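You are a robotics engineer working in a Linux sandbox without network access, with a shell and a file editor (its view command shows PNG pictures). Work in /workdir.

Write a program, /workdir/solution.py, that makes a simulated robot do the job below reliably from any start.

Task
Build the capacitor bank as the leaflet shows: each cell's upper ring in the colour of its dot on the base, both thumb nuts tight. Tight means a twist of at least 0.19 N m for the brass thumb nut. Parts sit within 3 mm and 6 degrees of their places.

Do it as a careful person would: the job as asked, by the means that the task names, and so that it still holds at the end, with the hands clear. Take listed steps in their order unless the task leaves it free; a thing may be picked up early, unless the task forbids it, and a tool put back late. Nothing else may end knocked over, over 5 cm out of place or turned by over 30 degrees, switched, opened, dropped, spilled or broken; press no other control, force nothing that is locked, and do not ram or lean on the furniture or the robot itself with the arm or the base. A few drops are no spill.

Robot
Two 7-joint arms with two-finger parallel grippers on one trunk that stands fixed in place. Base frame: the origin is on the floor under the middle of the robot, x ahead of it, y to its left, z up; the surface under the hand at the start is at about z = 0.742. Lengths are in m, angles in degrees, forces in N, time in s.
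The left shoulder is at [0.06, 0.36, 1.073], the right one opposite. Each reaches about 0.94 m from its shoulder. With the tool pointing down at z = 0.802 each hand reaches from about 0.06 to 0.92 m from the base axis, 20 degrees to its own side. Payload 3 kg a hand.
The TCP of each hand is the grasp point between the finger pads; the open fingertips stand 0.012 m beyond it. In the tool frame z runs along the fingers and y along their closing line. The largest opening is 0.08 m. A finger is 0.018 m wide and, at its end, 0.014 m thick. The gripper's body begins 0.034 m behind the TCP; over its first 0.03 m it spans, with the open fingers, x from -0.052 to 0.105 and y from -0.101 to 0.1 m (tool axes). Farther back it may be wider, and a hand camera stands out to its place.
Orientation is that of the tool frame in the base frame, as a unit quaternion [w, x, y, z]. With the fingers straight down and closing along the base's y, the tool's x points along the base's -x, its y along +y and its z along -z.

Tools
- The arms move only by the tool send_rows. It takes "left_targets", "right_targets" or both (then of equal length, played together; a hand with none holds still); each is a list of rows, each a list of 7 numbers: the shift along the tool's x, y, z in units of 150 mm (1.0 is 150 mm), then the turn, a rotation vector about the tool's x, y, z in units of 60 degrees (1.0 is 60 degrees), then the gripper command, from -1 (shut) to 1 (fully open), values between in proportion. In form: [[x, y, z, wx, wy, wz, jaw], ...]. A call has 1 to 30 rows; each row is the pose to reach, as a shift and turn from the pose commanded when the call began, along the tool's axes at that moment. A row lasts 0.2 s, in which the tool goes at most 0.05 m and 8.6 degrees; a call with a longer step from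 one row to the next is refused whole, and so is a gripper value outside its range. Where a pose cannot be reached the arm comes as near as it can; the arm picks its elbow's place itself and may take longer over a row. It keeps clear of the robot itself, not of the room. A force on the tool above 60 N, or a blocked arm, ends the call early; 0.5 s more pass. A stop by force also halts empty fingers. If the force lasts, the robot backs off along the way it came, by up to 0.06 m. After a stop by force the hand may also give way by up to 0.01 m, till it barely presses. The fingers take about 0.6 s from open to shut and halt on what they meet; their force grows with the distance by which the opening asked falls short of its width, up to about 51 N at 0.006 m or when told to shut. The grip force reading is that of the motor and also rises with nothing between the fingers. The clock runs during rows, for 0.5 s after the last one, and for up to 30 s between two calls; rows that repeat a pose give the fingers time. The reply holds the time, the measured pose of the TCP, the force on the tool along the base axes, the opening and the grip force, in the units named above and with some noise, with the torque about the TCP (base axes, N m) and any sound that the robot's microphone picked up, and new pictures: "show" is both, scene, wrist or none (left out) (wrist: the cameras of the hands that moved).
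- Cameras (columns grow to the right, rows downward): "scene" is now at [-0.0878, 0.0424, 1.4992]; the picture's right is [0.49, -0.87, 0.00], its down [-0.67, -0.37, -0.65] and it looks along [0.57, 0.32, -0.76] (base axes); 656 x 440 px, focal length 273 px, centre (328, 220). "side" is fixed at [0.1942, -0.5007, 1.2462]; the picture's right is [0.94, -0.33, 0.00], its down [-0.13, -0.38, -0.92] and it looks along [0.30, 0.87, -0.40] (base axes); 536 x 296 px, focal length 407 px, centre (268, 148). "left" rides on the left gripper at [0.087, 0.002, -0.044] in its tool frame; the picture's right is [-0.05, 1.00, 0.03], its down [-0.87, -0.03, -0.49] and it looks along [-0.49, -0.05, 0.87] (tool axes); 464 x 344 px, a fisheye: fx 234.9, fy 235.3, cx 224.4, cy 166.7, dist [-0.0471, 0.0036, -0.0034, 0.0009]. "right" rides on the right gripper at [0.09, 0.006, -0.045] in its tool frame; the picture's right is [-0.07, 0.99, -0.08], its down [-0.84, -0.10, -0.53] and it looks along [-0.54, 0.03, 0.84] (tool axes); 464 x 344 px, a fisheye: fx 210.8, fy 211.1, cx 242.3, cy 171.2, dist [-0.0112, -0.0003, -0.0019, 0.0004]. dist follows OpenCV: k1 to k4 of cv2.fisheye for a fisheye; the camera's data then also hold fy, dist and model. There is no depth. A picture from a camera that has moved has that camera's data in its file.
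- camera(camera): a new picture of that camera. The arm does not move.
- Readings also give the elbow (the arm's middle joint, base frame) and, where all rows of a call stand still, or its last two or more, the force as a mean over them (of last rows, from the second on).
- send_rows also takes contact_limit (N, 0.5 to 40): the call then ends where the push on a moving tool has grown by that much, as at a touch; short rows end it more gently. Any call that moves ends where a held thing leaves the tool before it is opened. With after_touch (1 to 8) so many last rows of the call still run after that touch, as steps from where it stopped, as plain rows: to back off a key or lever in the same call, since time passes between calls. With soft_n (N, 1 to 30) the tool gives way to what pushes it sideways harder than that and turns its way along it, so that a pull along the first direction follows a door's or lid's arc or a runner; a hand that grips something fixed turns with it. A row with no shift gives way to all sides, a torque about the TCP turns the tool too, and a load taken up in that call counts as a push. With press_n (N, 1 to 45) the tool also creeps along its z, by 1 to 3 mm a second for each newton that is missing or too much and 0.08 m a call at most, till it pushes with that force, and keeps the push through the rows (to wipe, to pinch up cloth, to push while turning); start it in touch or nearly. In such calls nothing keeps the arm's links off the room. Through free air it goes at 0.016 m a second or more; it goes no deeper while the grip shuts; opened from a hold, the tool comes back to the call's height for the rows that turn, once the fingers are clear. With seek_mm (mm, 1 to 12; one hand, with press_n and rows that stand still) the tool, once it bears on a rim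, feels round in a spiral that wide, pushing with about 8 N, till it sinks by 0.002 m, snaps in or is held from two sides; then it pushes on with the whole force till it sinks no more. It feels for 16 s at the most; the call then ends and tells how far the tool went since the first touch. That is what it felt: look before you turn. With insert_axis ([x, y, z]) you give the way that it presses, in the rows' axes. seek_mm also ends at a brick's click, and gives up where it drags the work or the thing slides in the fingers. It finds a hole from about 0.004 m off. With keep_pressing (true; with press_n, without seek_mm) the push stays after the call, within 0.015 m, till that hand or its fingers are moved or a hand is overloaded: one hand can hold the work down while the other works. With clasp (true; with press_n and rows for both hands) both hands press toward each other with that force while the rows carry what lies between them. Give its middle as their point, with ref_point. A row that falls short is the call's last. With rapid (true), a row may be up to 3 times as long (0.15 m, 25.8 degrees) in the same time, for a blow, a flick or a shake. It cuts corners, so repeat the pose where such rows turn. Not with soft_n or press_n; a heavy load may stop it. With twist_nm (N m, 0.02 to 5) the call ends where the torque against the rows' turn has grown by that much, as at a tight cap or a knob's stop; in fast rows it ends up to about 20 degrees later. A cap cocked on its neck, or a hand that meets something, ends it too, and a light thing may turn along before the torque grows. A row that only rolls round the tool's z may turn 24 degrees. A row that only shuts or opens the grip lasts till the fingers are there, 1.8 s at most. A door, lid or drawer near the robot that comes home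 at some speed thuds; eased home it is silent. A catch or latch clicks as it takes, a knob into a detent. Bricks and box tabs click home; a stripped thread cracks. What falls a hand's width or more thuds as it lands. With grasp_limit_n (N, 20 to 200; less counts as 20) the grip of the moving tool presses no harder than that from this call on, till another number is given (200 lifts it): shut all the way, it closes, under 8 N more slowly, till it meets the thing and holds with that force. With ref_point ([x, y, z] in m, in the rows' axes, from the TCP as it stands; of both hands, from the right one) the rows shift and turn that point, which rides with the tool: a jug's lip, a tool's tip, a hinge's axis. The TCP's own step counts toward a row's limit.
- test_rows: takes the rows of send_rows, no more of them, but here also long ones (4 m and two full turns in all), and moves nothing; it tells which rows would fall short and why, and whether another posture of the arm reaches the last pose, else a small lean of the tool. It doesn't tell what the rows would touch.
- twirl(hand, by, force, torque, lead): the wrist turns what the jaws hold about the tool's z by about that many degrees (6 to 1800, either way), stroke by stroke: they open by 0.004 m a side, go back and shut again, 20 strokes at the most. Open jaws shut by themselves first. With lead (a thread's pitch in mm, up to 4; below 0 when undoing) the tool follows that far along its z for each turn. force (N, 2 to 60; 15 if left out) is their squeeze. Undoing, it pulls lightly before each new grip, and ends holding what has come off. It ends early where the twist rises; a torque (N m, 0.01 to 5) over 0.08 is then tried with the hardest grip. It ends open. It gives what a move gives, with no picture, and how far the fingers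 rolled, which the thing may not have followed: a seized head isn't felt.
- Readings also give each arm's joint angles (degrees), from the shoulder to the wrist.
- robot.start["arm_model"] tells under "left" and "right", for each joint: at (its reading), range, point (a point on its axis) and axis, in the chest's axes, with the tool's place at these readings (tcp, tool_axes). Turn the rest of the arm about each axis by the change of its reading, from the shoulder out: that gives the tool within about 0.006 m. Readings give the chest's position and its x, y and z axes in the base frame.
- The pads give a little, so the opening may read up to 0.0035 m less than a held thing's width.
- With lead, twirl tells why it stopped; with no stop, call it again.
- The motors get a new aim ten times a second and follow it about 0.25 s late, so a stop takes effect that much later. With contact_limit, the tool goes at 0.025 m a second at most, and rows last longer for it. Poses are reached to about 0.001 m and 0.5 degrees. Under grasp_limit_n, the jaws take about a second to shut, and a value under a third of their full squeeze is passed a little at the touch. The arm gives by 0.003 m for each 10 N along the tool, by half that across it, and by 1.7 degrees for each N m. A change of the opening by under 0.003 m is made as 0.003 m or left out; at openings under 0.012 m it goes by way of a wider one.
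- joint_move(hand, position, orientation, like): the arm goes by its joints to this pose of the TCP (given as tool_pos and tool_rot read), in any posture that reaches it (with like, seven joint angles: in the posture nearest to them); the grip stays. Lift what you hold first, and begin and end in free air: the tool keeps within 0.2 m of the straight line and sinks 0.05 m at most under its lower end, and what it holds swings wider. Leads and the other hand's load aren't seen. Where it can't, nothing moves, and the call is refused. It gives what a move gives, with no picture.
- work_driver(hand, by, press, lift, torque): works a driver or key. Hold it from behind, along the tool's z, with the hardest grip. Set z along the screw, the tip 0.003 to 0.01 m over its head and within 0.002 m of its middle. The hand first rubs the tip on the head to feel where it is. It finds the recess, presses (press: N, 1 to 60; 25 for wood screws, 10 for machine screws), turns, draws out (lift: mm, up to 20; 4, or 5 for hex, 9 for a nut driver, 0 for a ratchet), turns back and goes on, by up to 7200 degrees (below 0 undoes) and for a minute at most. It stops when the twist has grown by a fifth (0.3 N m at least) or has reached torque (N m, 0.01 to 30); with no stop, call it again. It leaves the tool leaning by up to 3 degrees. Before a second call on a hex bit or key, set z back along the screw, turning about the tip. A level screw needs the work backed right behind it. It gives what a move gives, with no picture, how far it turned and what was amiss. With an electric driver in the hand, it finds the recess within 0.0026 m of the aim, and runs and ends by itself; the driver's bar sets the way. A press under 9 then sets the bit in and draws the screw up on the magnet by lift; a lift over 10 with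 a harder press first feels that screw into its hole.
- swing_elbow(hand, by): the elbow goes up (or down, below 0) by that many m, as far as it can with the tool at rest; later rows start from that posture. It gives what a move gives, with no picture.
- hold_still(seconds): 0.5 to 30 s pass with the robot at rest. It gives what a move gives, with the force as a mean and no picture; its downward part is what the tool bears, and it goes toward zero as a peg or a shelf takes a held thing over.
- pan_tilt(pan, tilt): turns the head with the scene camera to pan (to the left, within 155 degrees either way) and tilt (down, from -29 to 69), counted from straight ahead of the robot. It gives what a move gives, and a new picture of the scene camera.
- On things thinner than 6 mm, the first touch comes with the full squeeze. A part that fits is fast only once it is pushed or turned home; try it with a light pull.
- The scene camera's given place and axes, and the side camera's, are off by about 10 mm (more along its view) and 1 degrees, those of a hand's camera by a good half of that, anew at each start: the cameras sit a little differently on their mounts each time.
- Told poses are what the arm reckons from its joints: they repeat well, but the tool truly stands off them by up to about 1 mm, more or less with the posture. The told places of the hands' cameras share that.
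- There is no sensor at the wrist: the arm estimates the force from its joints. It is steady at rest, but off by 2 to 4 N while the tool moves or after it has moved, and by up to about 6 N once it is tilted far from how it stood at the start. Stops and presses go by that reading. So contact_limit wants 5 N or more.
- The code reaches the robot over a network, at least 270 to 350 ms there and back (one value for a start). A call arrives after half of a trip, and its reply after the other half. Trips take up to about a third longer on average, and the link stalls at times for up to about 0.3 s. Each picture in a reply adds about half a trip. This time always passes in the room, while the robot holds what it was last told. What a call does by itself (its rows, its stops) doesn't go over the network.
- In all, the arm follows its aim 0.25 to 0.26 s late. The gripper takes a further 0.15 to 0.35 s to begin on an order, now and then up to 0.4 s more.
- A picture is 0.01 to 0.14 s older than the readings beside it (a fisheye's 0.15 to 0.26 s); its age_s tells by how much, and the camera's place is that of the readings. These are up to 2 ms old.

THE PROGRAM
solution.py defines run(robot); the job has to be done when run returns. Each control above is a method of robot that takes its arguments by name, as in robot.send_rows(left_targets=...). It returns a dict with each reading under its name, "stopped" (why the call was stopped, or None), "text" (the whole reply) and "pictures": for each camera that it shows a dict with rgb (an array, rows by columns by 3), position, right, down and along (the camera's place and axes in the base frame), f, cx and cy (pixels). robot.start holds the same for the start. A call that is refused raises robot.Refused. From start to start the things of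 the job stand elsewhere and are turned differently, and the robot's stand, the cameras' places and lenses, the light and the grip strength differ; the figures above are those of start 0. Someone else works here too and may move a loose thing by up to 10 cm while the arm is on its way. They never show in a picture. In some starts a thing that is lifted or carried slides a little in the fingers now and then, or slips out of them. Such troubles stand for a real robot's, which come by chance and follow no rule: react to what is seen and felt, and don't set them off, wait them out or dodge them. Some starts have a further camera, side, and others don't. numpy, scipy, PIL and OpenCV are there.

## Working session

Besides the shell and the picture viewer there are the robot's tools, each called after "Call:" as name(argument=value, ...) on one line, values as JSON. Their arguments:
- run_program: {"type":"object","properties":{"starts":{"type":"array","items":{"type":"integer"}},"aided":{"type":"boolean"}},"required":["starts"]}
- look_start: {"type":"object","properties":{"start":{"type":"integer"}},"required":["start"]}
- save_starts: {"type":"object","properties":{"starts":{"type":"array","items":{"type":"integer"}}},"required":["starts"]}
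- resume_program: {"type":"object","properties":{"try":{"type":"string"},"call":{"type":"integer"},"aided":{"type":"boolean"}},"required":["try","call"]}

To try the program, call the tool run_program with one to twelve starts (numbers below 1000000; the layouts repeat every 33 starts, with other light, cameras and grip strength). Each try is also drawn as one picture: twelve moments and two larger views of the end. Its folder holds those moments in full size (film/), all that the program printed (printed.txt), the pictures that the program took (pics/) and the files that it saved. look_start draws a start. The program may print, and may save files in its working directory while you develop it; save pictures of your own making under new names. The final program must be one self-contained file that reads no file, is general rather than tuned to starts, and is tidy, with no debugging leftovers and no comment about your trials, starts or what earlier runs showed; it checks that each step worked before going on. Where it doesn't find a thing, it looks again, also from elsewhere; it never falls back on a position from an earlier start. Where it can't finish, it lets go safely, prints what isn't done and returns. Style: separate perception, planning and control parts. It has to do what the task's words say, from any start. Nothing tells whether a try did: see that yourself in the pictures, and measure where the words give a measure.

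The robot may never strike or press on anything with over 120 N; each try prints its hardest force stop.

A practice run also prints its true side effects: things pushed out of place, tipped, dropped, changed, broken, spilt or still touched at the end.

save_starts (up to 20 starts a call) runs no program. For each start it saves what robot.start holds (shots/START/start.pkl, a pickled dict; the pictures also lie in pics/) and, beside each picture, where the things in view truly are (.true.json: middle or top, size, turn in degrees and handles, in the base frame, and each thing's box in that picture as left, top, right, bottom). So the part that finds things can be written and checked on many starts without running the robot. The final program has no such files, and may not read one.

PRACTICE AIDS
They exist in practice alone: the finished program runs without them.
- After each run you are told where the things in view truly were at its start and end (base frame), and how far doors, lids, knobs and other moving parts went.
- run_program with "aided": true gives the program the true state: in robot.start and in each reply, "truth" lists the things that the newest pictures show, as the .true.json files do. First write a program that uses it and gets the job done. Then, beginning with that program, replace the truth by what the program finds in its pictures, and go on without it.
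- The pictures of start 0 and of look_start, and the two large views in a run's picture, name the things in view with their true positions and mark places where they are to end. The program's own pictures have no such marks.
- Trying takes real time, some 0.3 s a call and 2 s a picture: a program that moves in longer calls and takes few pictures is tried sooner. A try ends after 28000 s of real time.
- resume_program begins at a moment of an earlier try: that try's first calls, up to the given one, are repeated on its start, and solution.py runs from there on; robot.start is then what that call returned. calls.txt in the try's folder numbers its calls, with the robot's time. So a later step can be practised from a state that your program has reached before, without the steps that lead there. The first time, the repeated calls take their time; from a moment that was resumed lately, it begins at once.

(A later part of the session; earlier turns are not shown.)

Call:
run_program(starts=[7,0,28,24], aided=true)

```text
start 7: the program ran to its end; ended at 117 s after 78 calls; force stops 0; side effects: none; picture: runs/009_start7/film.png
truly, at the start (base frame, m): blue cell middle [0.861, 0.201, 0.763], turned 125.0 degrees; blue cell middle [0.719, 0.089, 0.787], turned -90.0 degrees; blue cell middle [0.812, 0.102, 0.787], turned 21.0 degrees; blue cell middle [0.781, -0.166, 0.763], turned 34.0 degrees; blue cell middle [0.925, 0.156, 0.763], turned 157.0 degrees; blue cell middle [0.828, 0.01, 0.787], turned 67.0 degrees; copper link middle [0.441, -0.262, 0.764], turned -103.0 degrees; copper link middle [0.481, -0.286, 0.764], turned 60.0 degrees; copper link middle [0.531, -0.308, 0.764], turned -108.0 degrees; copper link middle [0.586, -0.323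, 0.764], turned 59.0 degrees; copper link middle [0.632, -0.344, 0.764], turned 80.0 degrees; cell frame middle [0.605, -0.071, 0.751], turned -120.0 degrees; clamp bar middle [0.557, -0.002, 0.751], turned -114.0 degrees; red terminal post middle [0.584, -0.513, 0.757], turned -58.0 degrees; black terminal post middle [0.627, -0.48, 0.757], turned 109.0 degrees; brass thumb nut middle [0.441, -0.118, 0.753], turned -29.0 degrees
truly, at the end (base frame, m): blue cell middle [0.861, 0.201, 0.763], turned 125.0 degrees; blue cell middle [0.719, 0.089, 0.787], turned -90.0 degrees; blue cell middle [0.812, 0.102, 0.787], turned 21.0 degrees; blue cell middle [0.781, -0.166, 0.763], turned 34.0 degrees; blue cell middle [0.925, 0.156, 0.763], turned 157.0 degrees; blue cell middle [0.828, 0.01, 0.787], turned 67.0 degrees; copper link middle [0.441, -0.262, 0.764], turned -103.0 degrees; copper link middle [0.481, -0.286, 0.764], turned 60.0 degrees; copper link middle [0.531, -0.308, 0.764], turned -108.0 degrees; copper link middle [0.586, -0.323, 0.764], turned 59.0 degrees; copper link middle [0.632, -0.344, 0.764], turned 80.0 degrees; cell frame middle [0.605, -0.071, 0.751], turned -120.0 degrees; clamp bar middle [0.557, -0.002, 0.751], turned -114.0 degrees; red terminal post middle [0.584, -0.513, 0.757], turned -58.0 degrees; black terminal post middle [0.627, -0.48, 0.757], turned 109.0 degrees; brass thumb nut middle [0.441, -0.118, 0.753], turned -29.0 degrees
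cal right None [0. 0. 0.] [0. 0. 0.]
cpu 2.0

start 0: the program ran to its end; ended at 109 s after 75 calls; force stops 0; side effects: none; picture: runs/009_start0/film.png
truly, at the start (base frame, m): blue cell middle [0.35, 0.741, 0.76], turned -99.0 degrees; blue cell middle [0.43, 0.646, 0.787], turned 152.0 degrees; blue cell middle [0.512, 0.713, 0.787], turned -89.0 degrees; blue cell middle [0.305, 0.663, 0.76], turned 112.0 degrees; blue cell middle [0.711, 0.793, 0.76], turned -157.0 degrees; blue cell middle [0.581, 0.634, 0.787], turned 38.0 degrees; copper link middle [0.42, 0.099, 0.759], turned -55.0 degrees; copper link middle [0.477, 0.114, 0.759], turned 104.0 degrees; copper link middle [0.526, 0.129, 0.759], turned 122.0 degrees; copper link middle [0.575, 0.153, 0.759], turned -77.0 degrees; copper link middle [0.627, 0.171, 0.759], turned -76.0 degrees; cell frame middle [0.466, 0.425, 0.747], turned -79.0 degrees; clamp bar middle [0.373, 0.404, 0.746], turned -82.0 degrees; red terminal post middle [0.704, 0.137, 0.753], turned -123.0 degrees; black terminal post middle [0.556, 0.038, 0.753], turned 2.0 degrees; brass thumb nut middle [0.729, 0.009, 0.749], turned 135.0 degrees
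truly, at the end (base frame, m): blue cell middle [0.35, 0.741, 0.76], turned -99.0 degrees; blue cell middle [0.43, 0.646, 0.787], turned 152.0 degrees; blue cell middle [0.512, 0.713, 0.787], turned -89.0 degrees; blue cell middle [0.305, 0.663, 0.76], turned 112.0 degrees; blue cell middle [0.711, 0.793, 0.76], turned -157.0 degrees; blue cell middle [0.581, 0.634, 0.787], turned 38.0 degrees; copper link middle [0.42, 0.099, 0.759], turned -55.0 degrees; copper link middle [0.477, 0.114, 0.759], turned 104.0 degrees; copper link middle [0.526, 0.129, 0.759], turned 122.0 degrees; copper link middle [0.575, 0.153, 0.759], turned -77.0 degrees; copper link middle [0.627, 0.171, 0.759], turned -76.0 degrees; cell frame middle [0.466, 0.425, 0.747], turned -79.0 degrees; clamp bar middle [0.373, 0.404, 0.746], turned -82.0 degrees; red terminal post middle [0.704, 0.137, 0.753], turned -123.0 degrees; black terminal post middle [0.556, 0.038, 0.753], turned 2.0 degrees; brass thumb nut middle [0.729, 0.009, 0.749], turned 135.0 degrees
cal right [  0.5691   0.4036   0.7573 -80.8647   1.0499] [-1.9654  7.6991 13.3866] [-0.3931 -0.3071 -0.2015]
cpu 1.9

start 28: the program ran to its end; ended at 121 s after 79 calls; force stops 0; side effects: none; picture: runs/009_start28/film.png
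truly, at the start (base frame, m): blue cell middle [0.642, 0.312, 0.762], turned -11.0 degrees; blue cell middle [0.738, 0.289, 0.789], turned -150.0 degrees; blue cell middle [0.809, 0.364, 0.789], turned 44.0 degrees; blue cell middle [0.759, 0.463, 0.762], turned -141.0 degrees; blue cell middle [0.891, 0.07, 0.762], turned -132.0 degrees; blue cell middle [0.887, 0.295, 0.789], turned 104.0 degrees; copper link middle [0.639, -0.186, 0.76], turned 94.0 degrees; copper link middle [0.686, -0.19, 0.76], turned -62.0 degrees; copper link middle [0.736, -0.187, 0.76], turned 105.0 degrees; copper link middle [0.788, -0.172, 0.76], turned -82.0 degrees; copper link middle [0.836, -0.172, 0.76], turned -67.0 degrees; cell frame middle [0.699, 0.076, 0.749], turned -100.0 degrees; clamp bar middle [0.637, 0.095, 0.748], turned -98.0 degrees; red terminal post middle [0.878, -0.271, 0.756], turned -67.0 degrees; black terminal post middle [0.77, -0.298, 0.756], turned -99.0 degrees; brass thumb nut middle [0.617, -0.267, 0.751], turned -132.0 degrees
truly, at the end (base frame, m): blue cell middle [0.642, 0.312, 0.762], turned -11.0 degrees; blue cell middle [0.738, 0.289, 0.789], turned -150.0 degrees; blue cell middle [0.809, 0.364, 0.789], turned 44.0 degrees; blue cell middle [0.759, 0.463, 0.762], turned -141.0 degrees; blue cell middle [0.891, 0.07, 0.762], turned -132.0 degrees; blue cell middle [0.887, 0.295, 0.789], turned 104.0 degrees; copper link middle [0.639, -0.186, 0.76], turned 94.0 degrees; copper link middle [0.686, -0.19, 0.76], turned -62.0 degrees; copper link middle [0.736, -0.187, 0.76], turned 105.0 degrees; copper link middle [0.788, -0.172, 0.76], turned -82.0 degrees; copper link middle [0.836, -0.172, 0.76], turned -67.0 degrees; cell frame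 middle [0.699, 0.076, 0.749], turned -100.0 degrees; clamp bar middle [0.637, 0.095, 0.748], turned -98.0 degrees; red terminal post middle [0.878, -0.271, 0.756], turned -67.0 degrees; black terminal post middle [0.77, -0.298, 0.756], turned -99.0 degrees; brass thumb nut middle [0.617, -0.267, 0.751], turned -132.0 degrees
cal right [  0.816    0.0626   0.7605 -94.525    1.0297] [  0.854    0.9478 -20.1001] [-0.2154 -0.4152 -0.3531]
cpu 2.0

start 24: the program ran to its end; ended at 111 s after 75 calls; force stops 0; side effects: none; picture: runs/009_start24/film.png
truly, at the start (base frame, m): blue cell middle [0.555, 0.181, 0.76], turned -112.0 degrees; blue cell middle [0.392, 0.384, 0.788], turned -173.0 degrees; blue cell middle [0.471, 0.455, 0.788], turned 24.0 degrees; blue cell middle [0.321, 0.401, 0.761], turned -126.0 degrees; blue cell middle [0.65, 0.376, 0.761], turned -69.0 degrees; blue cell middle [0.544, 0.379, 0.788], turned 116.0 degrees; copper link middle [0.315, -0.119, 0.758], turned 60.0 degrees; copper link middle [0.366, -0.116, 0.758], turned -94.0 degrees; copper link middle [0.419, -0.124, 0.758], turned 96.0 degrees; copper link middle [0.47, -0.115, 0.758], turned 93.0 degrees; copper link middle [0.528, -0.122, 0.758], turned 81.0 degrees; cell frame middle [0.366, 0.125, 0.747], turned -97.0 degrees; clamp bar middle [0.278, 0.167, 0.747], turned -93.0 degrees; red terminal post middle [0.247, -0.215, 0.754], turned 145.0 degrees; black terminal post middle [0.467, -0.236, 0.754], turned -46.0 degrees; brass thumb nut middle [0.571, -0.282, 0.749], turned -29.0 degrees
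truly, at the end (base frame, m): blue cell middle [0.555, 0.181, 0.76], turned -112.0 degrees; blue cell middle [0.392, 0.384, 0.788], turned -173.0 degrees; blue cell middle [0.471, 0.455, 0.788], turned 24.0 degrees; blue cell middle [0.321, 0.401, 0.761], turned -126.0 degrees; blue cell middle [0.65, 0.376, 0.761], turned -69.0 degrees; blue cell middle [0.544, 0.379, 0.788], turned 116.0 degrees; copper link middle [0.315, -0.119, 0.758], turned 60.0 degrees; copper link middle [0.366, -0.116, 0.758], turned -94.0 degrees; copper link middle [0.419, -0.124, 0.758], turned 96.0 degrees; copper link middle [0.47, -0.115, 0.758], turned 93.0 degrees; copper link middle [0.528, -0.122, 0.758], turned 81.0 degrees; cell frame middle [0.366, 0.125, 0.747], turned -97.0 degrees; clamp bar middle [0.278, 0.167, 0.747], turned -93.0 degrees; red terminal post middle [0.247, -0.215, 0.754], turned 145.0 degrees; black terminal post middle [0.467, -0.236, 0.754], turned -46.0 degrees; brass thumb nut middle [0.571, -0.282, 0.749], turned -29.0 degrees
cal right [  0.4621   0.1213   0.7576 -92.986    1.0559] [-1.7857  2.0608 -1.0815] [ 0.2093  0.7104 -0.6344]
cpu 1.8
```

```bash
cd /workdir && ls -la . src dev runs | head -120 && wc -l src/* dev/*.py
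```

```text
.:
total 68
drwxr-xr-x  9 agent agent  4096 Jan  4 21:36 .
drwxr-xr-x 22 root  root   4096 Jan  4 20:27 ..
drwxr-xr-x  2 agent agent  4096 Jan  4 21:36 dev
drwxr-xr-x  2 agent agent  4096 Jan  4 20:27 pics
drwxr-xr-x 11 agent agent  4096 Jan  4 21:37 runs
drwxr-xr-x 45 agent agent  4096 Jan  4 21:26 shots
-rw-r--r--  1 agent agent 26630 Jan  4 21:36 solution.py
drwxr-xr-x  2 agent agent  4096 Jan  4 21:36 src
drwxr-xr-x  3 agent agent  4096 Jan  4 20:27 start0
drwxr-xr-x  2 agent agent  4096 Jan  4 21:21 v

dev:
total 104
drwxr-xr-x 2 agent agent  4096 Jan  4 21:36 .
drwxr-xr-x 9 agent agent  4096 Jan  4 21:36 ..
-rw-r--r-- 1 agent agent  2441 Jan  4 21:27 ba0.py
-rw-r--r-- 1 agent agent  1067 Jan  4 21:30 ba1.py
-rw-r--r-- 1 agent agent   317 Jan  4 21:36 build.py
-rw-r--r-- 1 agent agent   216 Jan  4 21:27 cal004.npy
-rw-r--r-- 1 agent agent  1343 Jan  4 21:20 cam0.py
-rw-r--r-- 1 agent agent  1799 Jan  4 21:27 dots0.py
-rw-r--r-- 1 agent agent   495 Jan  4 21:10 e1.py
-rw-r--r-- 1 agent agent  1617 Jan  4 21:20 e2.py
-rw-r--r-- 1 agent agent  1160 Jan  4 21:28 e3.py
-rw-r--r-- 1 agent agent  2370 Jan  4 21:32 e4.py
-rw-r--r-- 1 agent agent  2062 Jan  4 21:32 kin0.py
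-rw-r--r-- 1 agent agent  2819 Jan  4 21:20 lib0.py
-rw-r--r-- 1 agent agent   873 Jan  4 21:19 mont.py
-rw-r--r-- 1 agent agent   158 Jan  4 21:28 quiet.py
-rw-r--r-- 1 agent agent  1286 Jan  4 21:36 rec.py
-rw-r--r-- 1 agent agent  1124 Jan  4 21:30 rect.py
-rw-r--r-- 1 agent agent 22037 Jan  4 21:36 sol.py
-rw-r--r-- 1 agent agent  3307 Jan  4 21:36 survey0.py
-rw-r--r-- 1 agent agent   238 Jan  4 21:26 truth.py

runs:
total 44
drwxr-xr-x 11 agent agent 4096 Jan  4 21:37 .
drwxr-xr-x  9 agent agent 4096 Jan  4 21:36 ..
drwxr-xr-x  4 agent agent 4096 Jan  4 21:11 003_start0
drwxr-xr-x  4 agent agent 4096 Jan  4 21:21 004_start0
drwxr-xr-x  4 agent agent 4096 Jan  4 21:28 006_start4
drwxr-xr-x  4 agent agent 4096 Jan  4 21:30 007_start4
drwxr-xr-x  4 agent agent 4096 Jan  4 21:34 008_start4
drwxr-xr-x  4 agent agent 4096 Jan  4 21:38 009_start0
drwxr-xr-x  4 agent agent 4096 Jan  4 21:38 009_start24
drwxr-xr-x  4 agent agent 4096 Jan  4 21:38 009_start28
drwxr-xr-x  4 agent agent 4096 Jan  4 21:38 009_start7

src:
total 36
drwxr-xr-x 2 agent agent  4096 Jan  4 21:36 .
drwxr-xr-x 9 agent agent  4096 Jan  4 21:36 ..
-rw-r--r-- 1 agent agent  2460 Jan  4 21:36 a_head.py
-rw-r--r-- 1 agent agent  2847 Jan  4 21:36 b_shapes.py
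-rw-r--r-- 1 agent agent 10128 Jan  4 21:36 c_view.py
-rw-r--r-- 1 agent agent  6602 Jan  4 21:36 f_kin.py
   83 src/a_head.py
   65 src/b_shapes.py
  213 src/c_view.py
  119 src/f_kin.py
   37 dev/ba0.py
   15 dev/ba1.py
    4 dev/build.py
   24 dev/cam0.py
   35 dev/dots0.py
   10 dev/e1.py
   32 dev/e2.py
   22 dev/e3.py
   40 dev/e4.py
   32 dev/kin0.py
   49 dev/lib0.py
   17 dev/mont.py
    6 dev/quiet.py
   28 dev/rec.py
   15 dev/rect.py
  480 dev/sol.py
   48 dev/survey0.py
    6 dev/truth.py
 1380 total
```

```bash
cd /workdir && cat src/a_head.py src/b_shapes.py src/c_view.py
```

```text
"""Builds the capacitor bank of the leaflet with a two-armed robot.

Parts of this file: geometry and the kit's shapes, perception (hand cameras), planning (reach,
clearance, grasps), control (one arm's moves) and the job (the leaflet's steps, each one checked).
Lengths are in m and angles in degrees, except for joint vectors, which are in radians.
"""
import itertools
from dataclasses import dataclass, field

import cv2
import numpy as np
from scipy import ndimage
from scipy.optimize import least_squares
from scipy.spatial.transform import Rotation

# ======================================================================================
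# Geometry
# ======================================================================================

MM = 0.001
X, Y, Z = np.eye(3)
TOOL_DOWN = np.diag([-1.0, 1.0, -1.0])
inverse = np.linalg.inv
length = np.linalg.norm


class Trouble(Exception):
    """A step did not work out."""


def unit(v):
    return v / (length(v, axis=-1, keepdims=True) + 1e-12)


def turn(axis, degrees):
    return Rotation.from_rotvec(np.radians(degrees) * np.asarray(axis, float)).as_matrix()


def pose(position=(0, 0, 0), rotation=np.eye(3)):
    result = np.eye(4)
    result[:3, :3], result[:3, 3] = rotation, position
    return result


def shifted(frame, offset):
    return pose(offset) @ frame


def carry(frame, points):
    """Points given in a frame (or in each of a stack of frames), in that frame's parent."""
    points = np.asarray(points, float)
    if frame.ndim == 2:
        return points @ frame[:3, :3].T + frame[:3, 3]
    return points @ frame[:, :3, :3].transpose(0, 2, 1) + frame[:, None, :3, 3]


def heading(v):
    return np.degrees(np.arctan2(v[1], v[0]))


def angle_between(a, b):
    return np.degrees(np.arccos(np.clip(np.sum(unit(a) * unit(b), axis=-1), -1, 1)))


def rotation_vector(rotation):
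    return Rotation.from_matrix(rotation).as_rotvec(degrees=True)


def blend(a, b, share):
    """The pose that lies a share of the straight way from a to b."""
    swing = turn(rotation_vector(b[:3, :3] @ a[:3, :3].T), share)
    return pose(a[:3, 3] + share * (b[:3, 3] - a[:3, 3]), swing @ a[:3, :3])


def tool_rotation(yaw, pitch=0.0, roll=0.0):
    """Fingers down, the camera facing along yaw; pitch swings the fingers that way too."""
    return turn(Z, yaw) @ turn(Y, -pitch) @ turn(X, roll) @ TOOL_DOWN


def lattice(*axes):
    return np.stack(np.meshgrid(*axes, indexing="ij"), axis=-1)


# ======================================================================================
# The kit and the hand
# ======================================================================================
# The kit's sizes are nominal; its one common scale is measured on the base. The base's frame lies
# on its top face between the rods, with x from the red end to the black end and the dots at -y.

PITCH = 42 * MM
SEATS = (np.arange(6) - 2.5) * PITCH
DOTS = np.array([[x, -31.3 * MM, 0.0] for x in SEATS])
DOT_RADIUS = 4.3 * MM
BASE_HEIGHT = 14 * MM

MAX_OPENING = 80 * MM
FINGERTIP = 12 * MM


def mirrored(low, high):
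    """A box of one finger and its twin on the other."""
    return [(np.array(low), np.array(high)),
            (np.array([low[0], -high[1], low[2]]), np.array([high[0], -low[1], high[2]]))]


def finger_boxes(opening):
    """The fingers as boxes (lowest and highest corner) in the tool's frame."""
    boxes = []
    for half_x, y0, y1, z0, z1 in ((9, 0, 14, -6, 12), (9, 8, 20, -16, -6), (10, 12, 27, -35, -16)):
        boxes += mirrored([-half_x * MM, opening / 2 + y0 * MM, z0 * MM], [half_x * MM, opening / 2 + y1 * MM, z1 * MM])
    return boxes


def sight_blockers(opening):
    palm = (np.array([-24, -105, -110]) * MM, np.array([24, 105, -33]) * MM)
    return [palm] + [(low - 1.5 * MM, high + 1.5 * MM) for low, high in finger_boxes(opening)]


def box_balls(low, high, rounding, spacing):
    """Balls (x, y, z, radius) that line a box with rounded edges."""
    low, high = np.asarray(low) + rounding, np.asarray(high) - rounding
    grid = lattice(*[np.linspace(a, b, int(np.ceil((b - a) / spacing)) + 1) for a, b in zip(low, high)])
    outside = np.ones(grid.shape[:3], bool)
    outside[1:-1, 1:-1, 1:-1] = False
    return np.c_[grid[outside], np.full(outside.sum(), rounding)]


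def chain_balls(start, end, radius, count):
    return np.c_[np.linspace(start, end, count), np.full(count, radius)]


def moved_balls(frame, balls):
    return np.c_[carry(frame, balls[:, :3]), balls[:, 3]]


def hand_balls(opening):
    """The whole hand in the tool's frame: fingers, palm, rear box, camera on its bracket, wrist."""
    camera = moved_balls(pose([0.096, 0, -0.064], turn(Y, -34)), box_balls([-15, -18, -15], [15, 18, 15], 2, 7) * MM)
    return np.vstack([box_balls(low, high, 0.0, 6 * MM) for low, high in finger_boxes(opening)] + [
        box_balls([-21, -102, -104], [21, 102, -34], 8, 10) * MM,
        box_balls([-30, -40, -104], [30, 40, -44], 12, 14) * MM,
        box_balls([-52, -18, -83], [-26, 18, -42], 1, 7) * MM,
        camera, chain_balls(camera[:, :3].mean(0), [0.025, 0, -0.097], 7 * MM, 9),
        chain_balls([0, 0, -140], [0, 0, -200], 48, 4) * MM,
        chain_balls([0, -98, -113], [0, 98, -113], 13, 14) * MM,
        chain_balls([0, -72, -134], [0, 72, -134], 24, 9) * MM])


# ======================================================================================
# Perception: cameras
# ======================================================================================

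class View:
    """A picture of a hand's fisheye camera, with the place from which it was taken."""

    def __init__(self, picture, eye, opening):
        axes = np.array([picture[k] for k in ("right", "down", "along")], float).T
        self.told = pose(picture["position"], Rotation.from_matrix(axes).as_matrix())
        self.eye, self.opening = eye, opening
        self.rgb = self.balanced(picture["rgb"].astype(np.float32))

    @staticmethod
    def balanced(rgb):
        """Takes the colour cast out: most of what lies under the camera is grey or white."""
        pixels = rgb[:230:3, 70:-70:3].reshape(-1, 3)
        pixels = pixels[(pixels.min(1) > 25) & (pixels.max(1) < 245)]
        if len(pixels) < 100:
            return rgb
        tint = np.log(pixels) - np.log(pixels).mean(1, keepdims=True)
        cast = np.median(tint, axis=0)
        for width in (0.2, 0.1):
            cast = np.average(tint, 0, np.exp(-((tint - cast) ** 2).sum(1) / width ** 2) + 1e-9)
        return rgb * np.exp(-cast).astype(np.float32)

    @property
    def frame(self):
        return self.told @ self.eye.correction

    @property
    def tool(self):
        return self.told @ inverse(self.eye.told_mount)

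    def project(self, points):
        return self.eye.project(carry(inverse(self.frame), points))

    def colours_at(self, pixels):
        pixels = np.asarray(pixels, np.float32)
        flat = pixels.reshape(-1, pixels.shape[-2], 2)
        return cv2.remap(self.rgb, flat, None, cv2.INTER_LINEAR).reshape(*pixels.shape[:-1], 3)

    def colours(self, points):
        return self.colours_at(self.project(points))

    def shows(self, points):
        """Which points lie in the picture and are not hidden by the hand itself."""
        return self.eye.shows(carry(inverse(self.tool), points), self.opening)

    def on_level(self, pixels, height):
        rays, place = self.eye.rays(pixels) @ self.frame[:3, :3].T, self.frame[:3, 3]
        return place + rays * ((height - place[2]) / np.minimum(rays[..., 2:], -1e-3))


class Eye:
    """A hand camera's lens and its mount on the tool, which calibrate() corrects."""

    def __init__(self, picture, tool):
        self.focal = np.array([picture["f"], picture["fy"]])
        self.centre = np.array([picture["cx"], picture["cy"]])
        self.bend = np.r_[np.asarray(picture["dist"])[::-1], 1.0]
        self.size = np.array(picture["rgb"].shape[1::-1])
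        self.correction = np.eye(4)
        self.told_mount = inverse(tool) @ View(picture, self, MAX_OPENING).told
        self.calibrated = False

    @property
    def mount(self):
        return self.told_mount @ self.correction

    def project(self, points):
        radius = length(points[..., :2], axis=-1, keepdims=True) + 1e-12
        angle = np.minimum(np.arctan2(radius, points[..., 2:]), 1.5)
        return points[..., :2] / radius * angle * np.polyval(self.bend, angle ** 2) * self.focal + self.centre

    def rays(self, pixels):
        flat = (np.asarray(pixels, float) - self.centre) / self.focal
        angle = radius = length(flat, axis=-1, keepdims=True) + 1e-12
        for _ in range(8):
            angle = radius / np.polyval(self.bend, angle ** 2)
        return np.concatenate([flat / radius * np.sin(angle), np.cos(angle)], axis=-1)

    def shows(self, points, opening):
        """Which points, given in the tool's frame, can be seen past the palm and the fingers."""
        local = carry(inverse(self.mount), points)
        pixels = self.project(local)
        seen = ((pixels > 4) & (pixels < self.size - 5)).all(-1) & (angle_between(local, Z) < 59)
        place = self.mount[:3, 3]
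        reach = points - place + 1e-12
        for low, high in sight_blockers(opening):
            a, b = (low - place) / reach, (high - place) / reach
            enter, leave = np.minimum(a, b).max(-1), np.maximum(a, b).min(-1)
            seen &= ~((enter < leave) & (enter < 1) & (leave > 0))
        return seen


def level_map(view, frame, x_range, y_range, step):
    """The picture redrawn on the x-y plane of a frame: the grid's points and their colours."""
    points = carry(frame, lattice(np.arange(*x_range, step), np.arange(*y_range, step), [0.0])[:, :, 0])
    return points, view.colours(points)


def peaks(score, size, least, count):
    """Indices of the highest local maxima, best first."""
    found = np.argwhere((score == ndimage.maximum_filter(score, size)) & (score > least))
    return found[np.argsort(-score[tuple(found.T)])][:count]


# ======================================================================================
# Perception: the base's dots, and the calibration of the cameras on them
# ======================================================================================

def spot_strength(image, radius):
    """How far each pixel stands out over all of a ring around it."""
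    image = cv2.GaussianBlur(image, (0, 0), radius / 5)
    ring = np.rint(radius * np.array([turn(Z, a)[:2, 0] for a in range(0, 360, 45)])).astype(int)
    return np.min([image - np.roll(image, offset, (0, 1)) for offset in ring], axis=0)


def find_dot_row(view, centre, reach):
    """The six dots near a point, from the red end to the black end, or None."""
    points, colours = level_map(view, pose(centre), (-reach, reach), (-reach, reach), MM)
    logs = np.log(colours + 8)
    red, dark = spot_strength(logs[..., 0] - logs[..., 1], 6), spot_strength(-logs[..., 0], 6)
    reds = peaks(red, 9, 0.1, 40)
    red, dark = ndimage.maximum_filter(red, 5), ndimage.maximum_filter(dark, 5)
    best, row = 0.07, None
    for first, fifth in itertools.permutations(reds, 2):
        cells = np.rint(first + (fifth - first) * np.arange(6)[:, None] / 4).astype(int)
        if 0.8 < length(fifth - first) * MM / (4 * PITCH) < 1.22 and 0 <= cells.min() and cells.max() < len(red):
            score = np.sort(np.r_[red[tuple(cells[::2].T)], dark[tuple(cells[1::2].T)]])[:2].mean()
            if score > best:
                best, row = score, points[tuple(cells.T)]
    return row


def centre_of_dot(view, point):
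    """The pixel at the middle of the dot near a point, or NaN if no whole dot is there."""
    for reach in (7.5 * MM, 6.2 * MM, 6.0 * MM):
        step = reach / 20
        points, colours = level_map(view, pose(point), (-reach, reach), (-reach, reach), step)
        green, radius = colours[..., 1], length(points - point, axis=-1)
        ground = np.percentile(green[(radius < reach) & (radius > 0.85 * reach)], 65)
        depth = ground - np.percentile(green[radius < reach], 15)
        if depth < 0.12 * ground or depth < 5:
            return np.full(2, np.nan)
        weight = np.clip(((ground - green) / depth - 0.35) / 0.3, 0, 1) * (radius < reach)
        point = np.average(points.reshape(-1, 3), 0, weight.ravel())
    spread = 2 * np.sqrt(np.linalg.eigvalsh(np.cov(points.reshape(-1, 3)[:, :2].T, aweights=weight.ravel())))
    whole = 0.8 * DOT_RADIUS < spread[0] and spread[1] < 1.2 * DOT_RADIUS and spread[1] < 1.15 * spread[0]
    return view.project(point) if whole and view.shows(point) else np.full(2, np.nan)


def base_frame(values):
    return pose(values[:3], turn(Z, values[3]))


def base_values(row):
    """Place, heading and scale of the base that has this row of dots."""
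    scale, yaw = length(row[5] - row[0]) / (5 * PITCH), heading(row[5] - row[0])
    return np.r_[row.mean(0) - scale * DOTS[0, 1] * turn(Z, yaw)[:, 1], yaw, scale]


def dot_pixels(eye, tools, values):
    """Where the dots appear from each tool pose; values: the base's five, then the mount's six."""
    cameras = tools @ eye.told_mount @ pose(values[5:8], turn(values[8:], 1))
    return eye.project(carry(inverse(cameras), carry(base_frame(values), values[4] * DOTS)))


CALIBRATION_SPREAD = np.array([0.1, 0.1, 0.05, 20, 0.2, 0.01, 0.01, 0.02, 1.5, 1.5, 1.5])


def most_telling(eye, tools, base, count):
    """Indices of those tool poses from which the dots pin the camera's mount down best."""
    values = np.r_[base, np.zeros(6)]
    slopes = np.stack([dot_pixels(eye, tools, values + step) - dot_pixels(eye, tools, values)
                       for step in np.diag(CALIBRATION_SPREAD) * 1e-4], axis=-1).reshape(len(tools), 12, 11) * 1e4
    noise = 0.1 ** 2 * np.eye(12) + 0.15 ** 2 * np.kron(np.ones((6, 6)), np.eye(2))
    gains = slopes.transpose(0, 2, 1) @ inverse(noise) @ slopes
    matter = (CALIBRATION_SPREAD * [0, 0, 1, 0.002, 0.15, 1, 1, 1, 0.002, 0.002, 0.002]) ** 2
    known, chosen = np.eye(11), []
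    for _ in range(min(count, len(tools))):
        doubt = np.einsum("nii,i->n", inverse(known + gains), matter)
        doubt[chosen] = np.inf
        chosen.append(int(np.argmin(doubt)))
        known = known + gains[chosen[-1]]
    return chosen


def calibrate(eye, views, base, base_known):
    """Corrects the camera's mount from views of the dots. Returns the base's values, or None."""
    rows = [(view, find_dot_row(view, base[:3], 0.2)) for view in views]
    rows = [(view, row) for view, row in rows if row is not None]
    if len(rows) < 6:
        return None
    seen = np.array([[centre_of_dot(view, point) for point in row] for view, row in rows])
    tools, guess = np.array([view.tool for view, _ in rows]), np.r_[base, np.zeros(6)]
    spread = CALIBRATION_SPREAD.copy()
    if base_known:
        spread[2], spread[4] = MM, 0.001

    def misfit(values):
        return np.r_[np.nan_to_num(dot_pixels(eye, tools, values) - seen).ravel(), 0.15 * (values - guess) / spread]

    values = least_squares(misfit, guess, x_scale=spread).x
    values = least_squares(misfit, values, x_scale=spread, loss="cauchy", f_scale=0.3).x
    agreeing = length(dot_pixels(eye, tools, values) - seen, axis=-1) < 0.6
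    if (agreeing.sum(1) >= 3).sum() < max(6, len(rows) - 1):
        return None
    eye.correction, eye.calibrated = pose(values[5:8], turn(values[8:], 1)), True
    return values[:5]
```

```bash
cd /workdir && cat src/f_kin.py dev/rec.py dev/survey0.py dev/build.py dev/mont.py dev/truth.py
```

```text
# ======================================================================================
# Planning: reach and clearance
# ======================================================================================

class Kinematics:
    """One arm's joints. All methods take stacks of joint vectors or poses."""

    def __init__(self, model, chest):
        self.rest = np.radians(model["at"])
        self.low, self.high = np.radians(np.array(model["range"]) + [2, -2]).T
        self.low[3] = np.radians(28)  # the stretched elbow
        self.points, self.axes = np.array(model["point"]) + chest, unit(np.array(model["axis"]))
        self.tool = pose(np.array(model["tcp"]) + chest, Rotation.from_matrix(np.array(model["tool_axes"]).T).as_matrix())
        self.shoulder, self.sense = self.points[0], np.sign(self.axes[0, 2])

    def forward(self, joints):
        """The tool's poses, and a point and the direction of each joint's axis."""
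        frames, points, axes = np.tile(np.eye(4), (len(joints), 1, 1)), [], []
        for point, axis, change in zip(self.points, self.axes, (joints - self.rest).T[:, :, None, None]):
            points.append(frames[:, :3, :3] @ point + frames[:, :3, 3])
            axes.append(frames[:, :3, :3] @ axis)
            cross = np.cross(np.eye(3), axis)
            frames[:, :3, :3] = frames[:, :3, :3] @ (np.eye(3) + np.sin(change) * cross + (1 - np.cos(change)) * (cross @ cross))
            frames[:, :3, 3] = points[-1] - frames[:, :3, :3] @ point
        return frames @ self.tool, np.stack(points, 1), np.stack(axes, 1)

    def plain_posture(self, tools):
        """Elbow up, the arm pointing at the tool and the wrist turned to suit it."""
        bearing = np.arctan2(*(tools[:, :2, 3] - self.shoulder[:2]).T[::-1])
        upright = tools[:, :3, :3] @ TOOL_DOWN
        yaw = np.arctan2(upright[:, 1, 0] - upright[:, 0, 1], upright[:, 0, 0] + upright[:, 1, 1])
        middle = (self.low[6] + self.high[6]) / 2
        joints = np.tile(np.radians([0, 30, 0, 110, 0, 40, 0]), (len(tools), 1))
        joints[:, 0] = self.sense * bearing
        joints[:, 6] = (self.sense * (bearing - yaw) - middle + np.pi) % (2 * np.pi) - np.pi + middle
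        return joints

    def solve(self, tools, seed=None, rounds=60):
        """Joint vectors for the tool poses, and which of them reach their pose."""
        joints = self.plain_posture(tools) if seed is None else np.broadcast_to(seed, (len(tools), 7))
        joints, busy = np.clip(joints, self.low, self.high), np.arange(len(tools))
        for _ in range(rounds):
            now, points, axes = self.forward(joints[busy])
            swing = Rotation.from_matrix(tools[busy, :3, :3] @ now[:, :3, :3].transpose(0, 2, 1)).as_rotvec()
            error = np.c_[tools[busy, :3, 3] - now[:, :3, 3], 0.3 * swing]
            slopes = np.concatenate([np.cross(axes, now[:, None, :3, 3] - points), 0.3 * axes], axis=2)
            room = np.minimum(joints[busy] - self.low, self.high - joints[busy])
            eased = slopes * np.clip(room / 0.35, 0.05, 1)[..., None]
            step = (eased @ np.linalg.solve(slopes.transpose(0, 2, 1) @ eased + 1e-5 * np.eye(6), error[..., None]))[..., 0]
            step /= np.maximum(1, np.abs(step).max(1, keepdims=True) / 0.25)
            joints[busy] = np.clip(joints[busy] + step, self.low, self.high)
            busy = busy[length(error, axis=1) > 0.2 * MM]
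            if not len(busy):
                break
        return joints, ~np.isin(np.arange(len(tools)), busy)

    def spare(self, joints):
        """Degrees left to the nearest joint limit."""
        return np.degrees(np.minimum(joints - self.low, self.high - joints).min(-1))

    def link_balls(self, joints):
        """The arm from elbow to wrist as balls: their centres for each joint vector, and radii."""
        tools, points, axes = self.forward(joints)
        elbow, wrist, head, along = points[:, 3], points[:, 5], points[:, 6], tools[:, :3, 2]
        head = head + along * np.sum((wrist - head) * along, axis=1, keepdims=True)
        forearm = wrist + axes[:, 4] * np.sum((elbow - wrist) * axes[:, 4], axis=1, keepdims=True)
        bulge = 0.075 * self.sense * axes[:, 5]
        balls = [(head - 0.035 * along, 0.05), (head, 0.05), (wrist, 0.058), (wrist + bulge / 2, 0.058),
                 (elbow + 0.05 * axes[:, 3], 0.07), (elbow - 0.05 * axes[:, 3], 0.07), (points[:, 2], 0.07)]
        balls += [(wrist + share * (forearm - wrist), 0.062) for share in (0.55, 0.7, 0.85)]
        balls += [(wrist + share * (forearm - wrist) + (1 - share) * bulge, 0.055) for share in (0, 0.14, 0.28, 0.42)]
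        return np.stack([centre for centre, _ in balls], 1), np.array([radius for _, radius in balls])


@dataclass
class Solid:
    """An obstacle: a box, or a cylinder about its frame's z, with half sizes along the frame's axes."""
    frame: np.ndarray
    half: tuple
    round: bool = False

    def distance(self, points):
        local = np.abs((points - self.frame[:3, 3]) @ self.frame[:3, :3])
        if self.round:
            beyond = np.stack([np.hypot(local[..., 0], local[..., 1]) - self.half[0], local[..., 2] - self.half[2]], -1)
        else:
            beyond = local - self.half
        return length(np.maximum(beyond, 0), axis=-1) + np.minimum(beyond.max(-1), 0)


AMPLE = 0.04


def ball_clearance(solids, centres, radii):
    """For each set of balls, its least distance to the solids, capped at AMPLE."""
    least = np.full(len(centres), AMPLE)
    for solid in solids:
        least = np.minimum(least, (solid.distance(centres) - radii).min(1))
    return least


def clearance(solids, frames, balls):
    """The least distance to the solids of a body made of balls, at each of a stack of poses."""
    least = np.full(len(frames), AMPLE)
    _, groups = np.unique(np.floor(balls[:, :3] / 0.04), axis=0, return_inverse=True)
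    clusters = [balls[groups.ravel() == k] for k in range(groups.max() + 1)]
    middles = np.array([cluster[:, :3].mean(0) for cluster in clusters])
    radii = np.array([(length(c[:, :3] - m, axis=1) + c[:, 3]).max() for c, m in zip(clusters, middles)])
    middles = carry(frames, middles)
    for solid in solids:
        bounds = solid.distance(middles) - radii
        for k in np.flatnonzero((bounds < least[:, None]).any(0)):
            near = np.flatnonzero((bounds[:, k] < least) & (least > -5 * MM))
            if len(near):
                exact = solid.distance(carry(frames[near], clusters[k][:, :3])) - clusters[k][:, 3]
                least[near] = np.minimum(least[near], exact.min(1))
    return least



# ---- dev recorder ----
import pickle as _pk, contextlib as _cl, time as _time, sys as _sys, traceback as _tb
np.set_printoptions(suppress=True, precision=4, linewidth=200)
LOG = []
class _Rec:
    def __init__(s, robot): s._r = robot; s.start = robot.start; s.Refused = robot.Refused; LOG.append(('start', {}, robot.start))
    def __getattr__(s, name):
        f = getattr(s._r, name)
        def call(**kw):
            try: r = f(**kw)
            except s.Refused as e:
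                LOG.append((name, kw, {'refused': str(e)})); print(f'   [{len(LOG)-1}] {name} REFUSED {e}'); raise
            LOG.append((name, kw, r))
            if r.get('stopped') and 'as was asked' not in r['stopped']: print(f'   [{len(LOG)-1}] {name} STOP {r["stopped"]}')
            for k in r:
                if 'sound' in k or 'heard' in k or 'microphone' in k: print(f'   [{len(LOG)-1}] {k}: {r[k]}')
            return r
        return call
_run = run
def run(robot):
    try:
        with open('out.txt', 'w') as f, _cl.redirect_stdout(f):
            try: _run(_Rec(robot))
            except Exception: _tb.print_exc(file=f)
            print('cpu', round(_time.process_time(), 1))
    finally: _pk.dump(LOG, open('log.pkl', 'wb'))
    print(''.join(open('out.txt').readlines()[-2:])[-250:])
def tool_of(r,side):
    return pose(r[side+'_tool_pos'],Rotation.from_quat(np.roll(r[side+'_tool_rot'],-1)).as_matrix())
def run(robot):
    st=robot.start; chest=np.array(st['chest position'])
    K={s:Kinematics(st['arm_model'][s],chest) for s in('left','right')}
    E={s:Eye(st['pictures'][s],tool_of(st,s)) for s in K}
    Q={s:np.radians(st[s+'_joint angles']) for s in K}; Q0=dict(Q)
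    def go(s,T,q=None):
        if q is None:
            q,ok=K[s].solve(T[None]); q=q[0]
            if not ok[0]: print('unreachable'); return False
        try: r=robot.joint_move(hand=s,position=T[:3,3].tolist(),orientation=np.roll(Rotation.from_matrix(T[:3,:3]).as_quat(),1).tolist(),like=np.degrees(q).tolist())
        except robot.Refused: return False
        Q[s]=np.radians(r[s+'_joint angles']); return True
    def snap(s):
        robot.hold_still(seconds=.5)
        return View(robot.camera(camera=s)['pictures'][s],E[s],.08)
    sc=st['pictures']['scene']; aim=sc['position']+sc['along']*(.756-sc['position'][2])/sc['along'][2]
    go('right',pose([.40,-.48,1.12],tool_rotation(-20)))
    go('left',pose([min(aim[0]+.03,.66),aim[1],1.06],tool_rotation(0,-10)))
    row=find_dot_row(snap('left'),aim,.4); base=base_values(row); print('aim',aim,'base',base)
    for s in K:
        B=base_frame(base); k=K[s]; eye=E[s]
        solids=[Solid(B@pose([0,0,-.38]),(1,.3,.5)),Solid(B@pose([0,.11,0],turn(X,-25))@pose([0,.5,0]),(1,.5,.38)),Solid(B@pose([-.78,0,0]),(.5,.25,1))]
        balls=hand_balls(.08); dots=carry(B,base[4]*DOTS); rng=np.random.default_rng(0)
        T=np.array([pose(dots.mean(0)+rng.uniform([-.2,-.2,.14],[.2,.2,.28]),tool_rotation(heading(dots.mean(0)-k.shoulder)+rng.uniform(-110,110),rng.uniform(-35,25),rng.uniform(-25,25))) for _ in range(4000)])
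        wide=np.vstack([dots+d for d in .018*np.array([X,-X,Y,-Y])])
        T=T[eye.shows(carry(inverse(T),wide),.08).all(1)]
        T=T[angle_between((T@eye.mount)[:,None,:3,3]-dots,Z).max(1)<55][:900]
        q,ok=k.solve(T); ok&=(k.spare(q)>6)&(abs(q[:,2])<.7); T,q=T[ok],q[ok]
        ok=clearance(solids,T,balls)>.02; T,q=T[ok],q[ok]
        ch=most_telling(eye,T,base,8); ch.sort(key=lambda i:q[i,6]); print(s,len(T))
        views=[]
        for i in ch:
            path=k.forward(np.linspace(Q[s],q[i],12))[0]; c=clearance(solids,path,balls).min()
            if c<.005:
                print('via',c); t=blend(path[0],path[-1],.5); t=shifted(path[6],[-.03,0,.06]); qq,ok=k.solve(t[None],(Q[s]+q[i])/2); go(s,t,qq[0])
            if go(s,T[i],q[i]): views.append(snap(s))
        b=calibrate(eye,views,base,s=='right'); print('cal',s,b,eye.correction[:3,3]*1000,rotation_vector(eye.correction[:3,:3]))
        if b is not None and s=='left': base=b
        B=base_frame(base)
        for x,y in ([(0,-.12),(0,.04),(-.2,.04),(-.2,-.12)] if s=='left' else [(.25,-.12),(.25,.04),(.42,.04),(.42,-.12)]):
            p=carry(B,[x,y,.28]); d=p-k.shoulder; p[:2]-=d[:2]*(1-np.clip(length(d[:2]),.33,.76)/length(d[:2]))
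            if go(s,pose(p,tool_rotation(base[3]+90,-10 if y<0 else 0))): snap(s)
        if s=='left':
            go(s,pose(k.shoulder+turn(Z,base[3]+90-10)@[.3,0,.08],tool_rotation(base[3]+90+80,-10)))
        else: go('right',pose([.40,-.48,1.12],tool_rotation(-20)))
    robot.camera(camera='scene')
import sys,glob
parts=sorted(glob.glob('/workdir/src/*.py'))+['/workdir/dev/'+a+'.py' for a in sys.argv[1:]]
open('/workdir/solution.py','w').write(''.join(open(p).read() for p in parts).rstrip('\n')+'\n')
open('/workdir/dev/sol.py','w').write(''.join(open(p).read() for p in sorted(glob.glob('/workdir/src/*.py'))))
import sys,cv2,numpy as np,os
# usage: mont.py out scale cols [rot] files...
out,sc,cols=sys.argv[1],float(sys.argv[2]),int(sys.argv[3]); fs=sys.argv[4:]
rot=False; crop=None
if fs[0]=='rot': rot=True; fs=fs[1:]
if fs[0].startswith('crop'): crop=list(map(int,fs[0][5:].split(','))); fs=fs[1:]
ims=[]
for f in fs:
    im=cv2.imread(f)
    if crop: im=im[crop[1]:crop[3],crop[0]:crop[2]]
    if rot: im=im[::-1,::-1]
    im=cv2.resize(im,None,fx=sc,fy=sc,interpolation=cv2.INTER_CUBIC if sc>=1 else cv2.INTER_AREA).copy()
    cv2.putText(im,os.path.basename(f)[:-4],(4,16),0,0.55,(0,255,255),2); ims.append(im)
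H=max(i.shape[0] for i in ims);W=max(i.shape[1] for i in ims)
ims=[cv2.copyMakeBorder(i,0,H-i.shape[0],0,W-i.shape[1],0) for i in ims]
while len(ims)%cols: ims.append(ims[0]*0)
cv2.imwrite(out,np.vstack([np.hstack(ims[i:i+cols]) for i in range(0,len(ims),cols)]))
import json,glob,numpy as np
def truth(s):
    th={}
    for f in sorted(glob.glob(f'/workdir/shots/{s}/pics/*.true.json')):
        for t in json.load(open(f))['things']: th[(t['name'],tuple(t['centre']))]=t
    return list(th.values())
```

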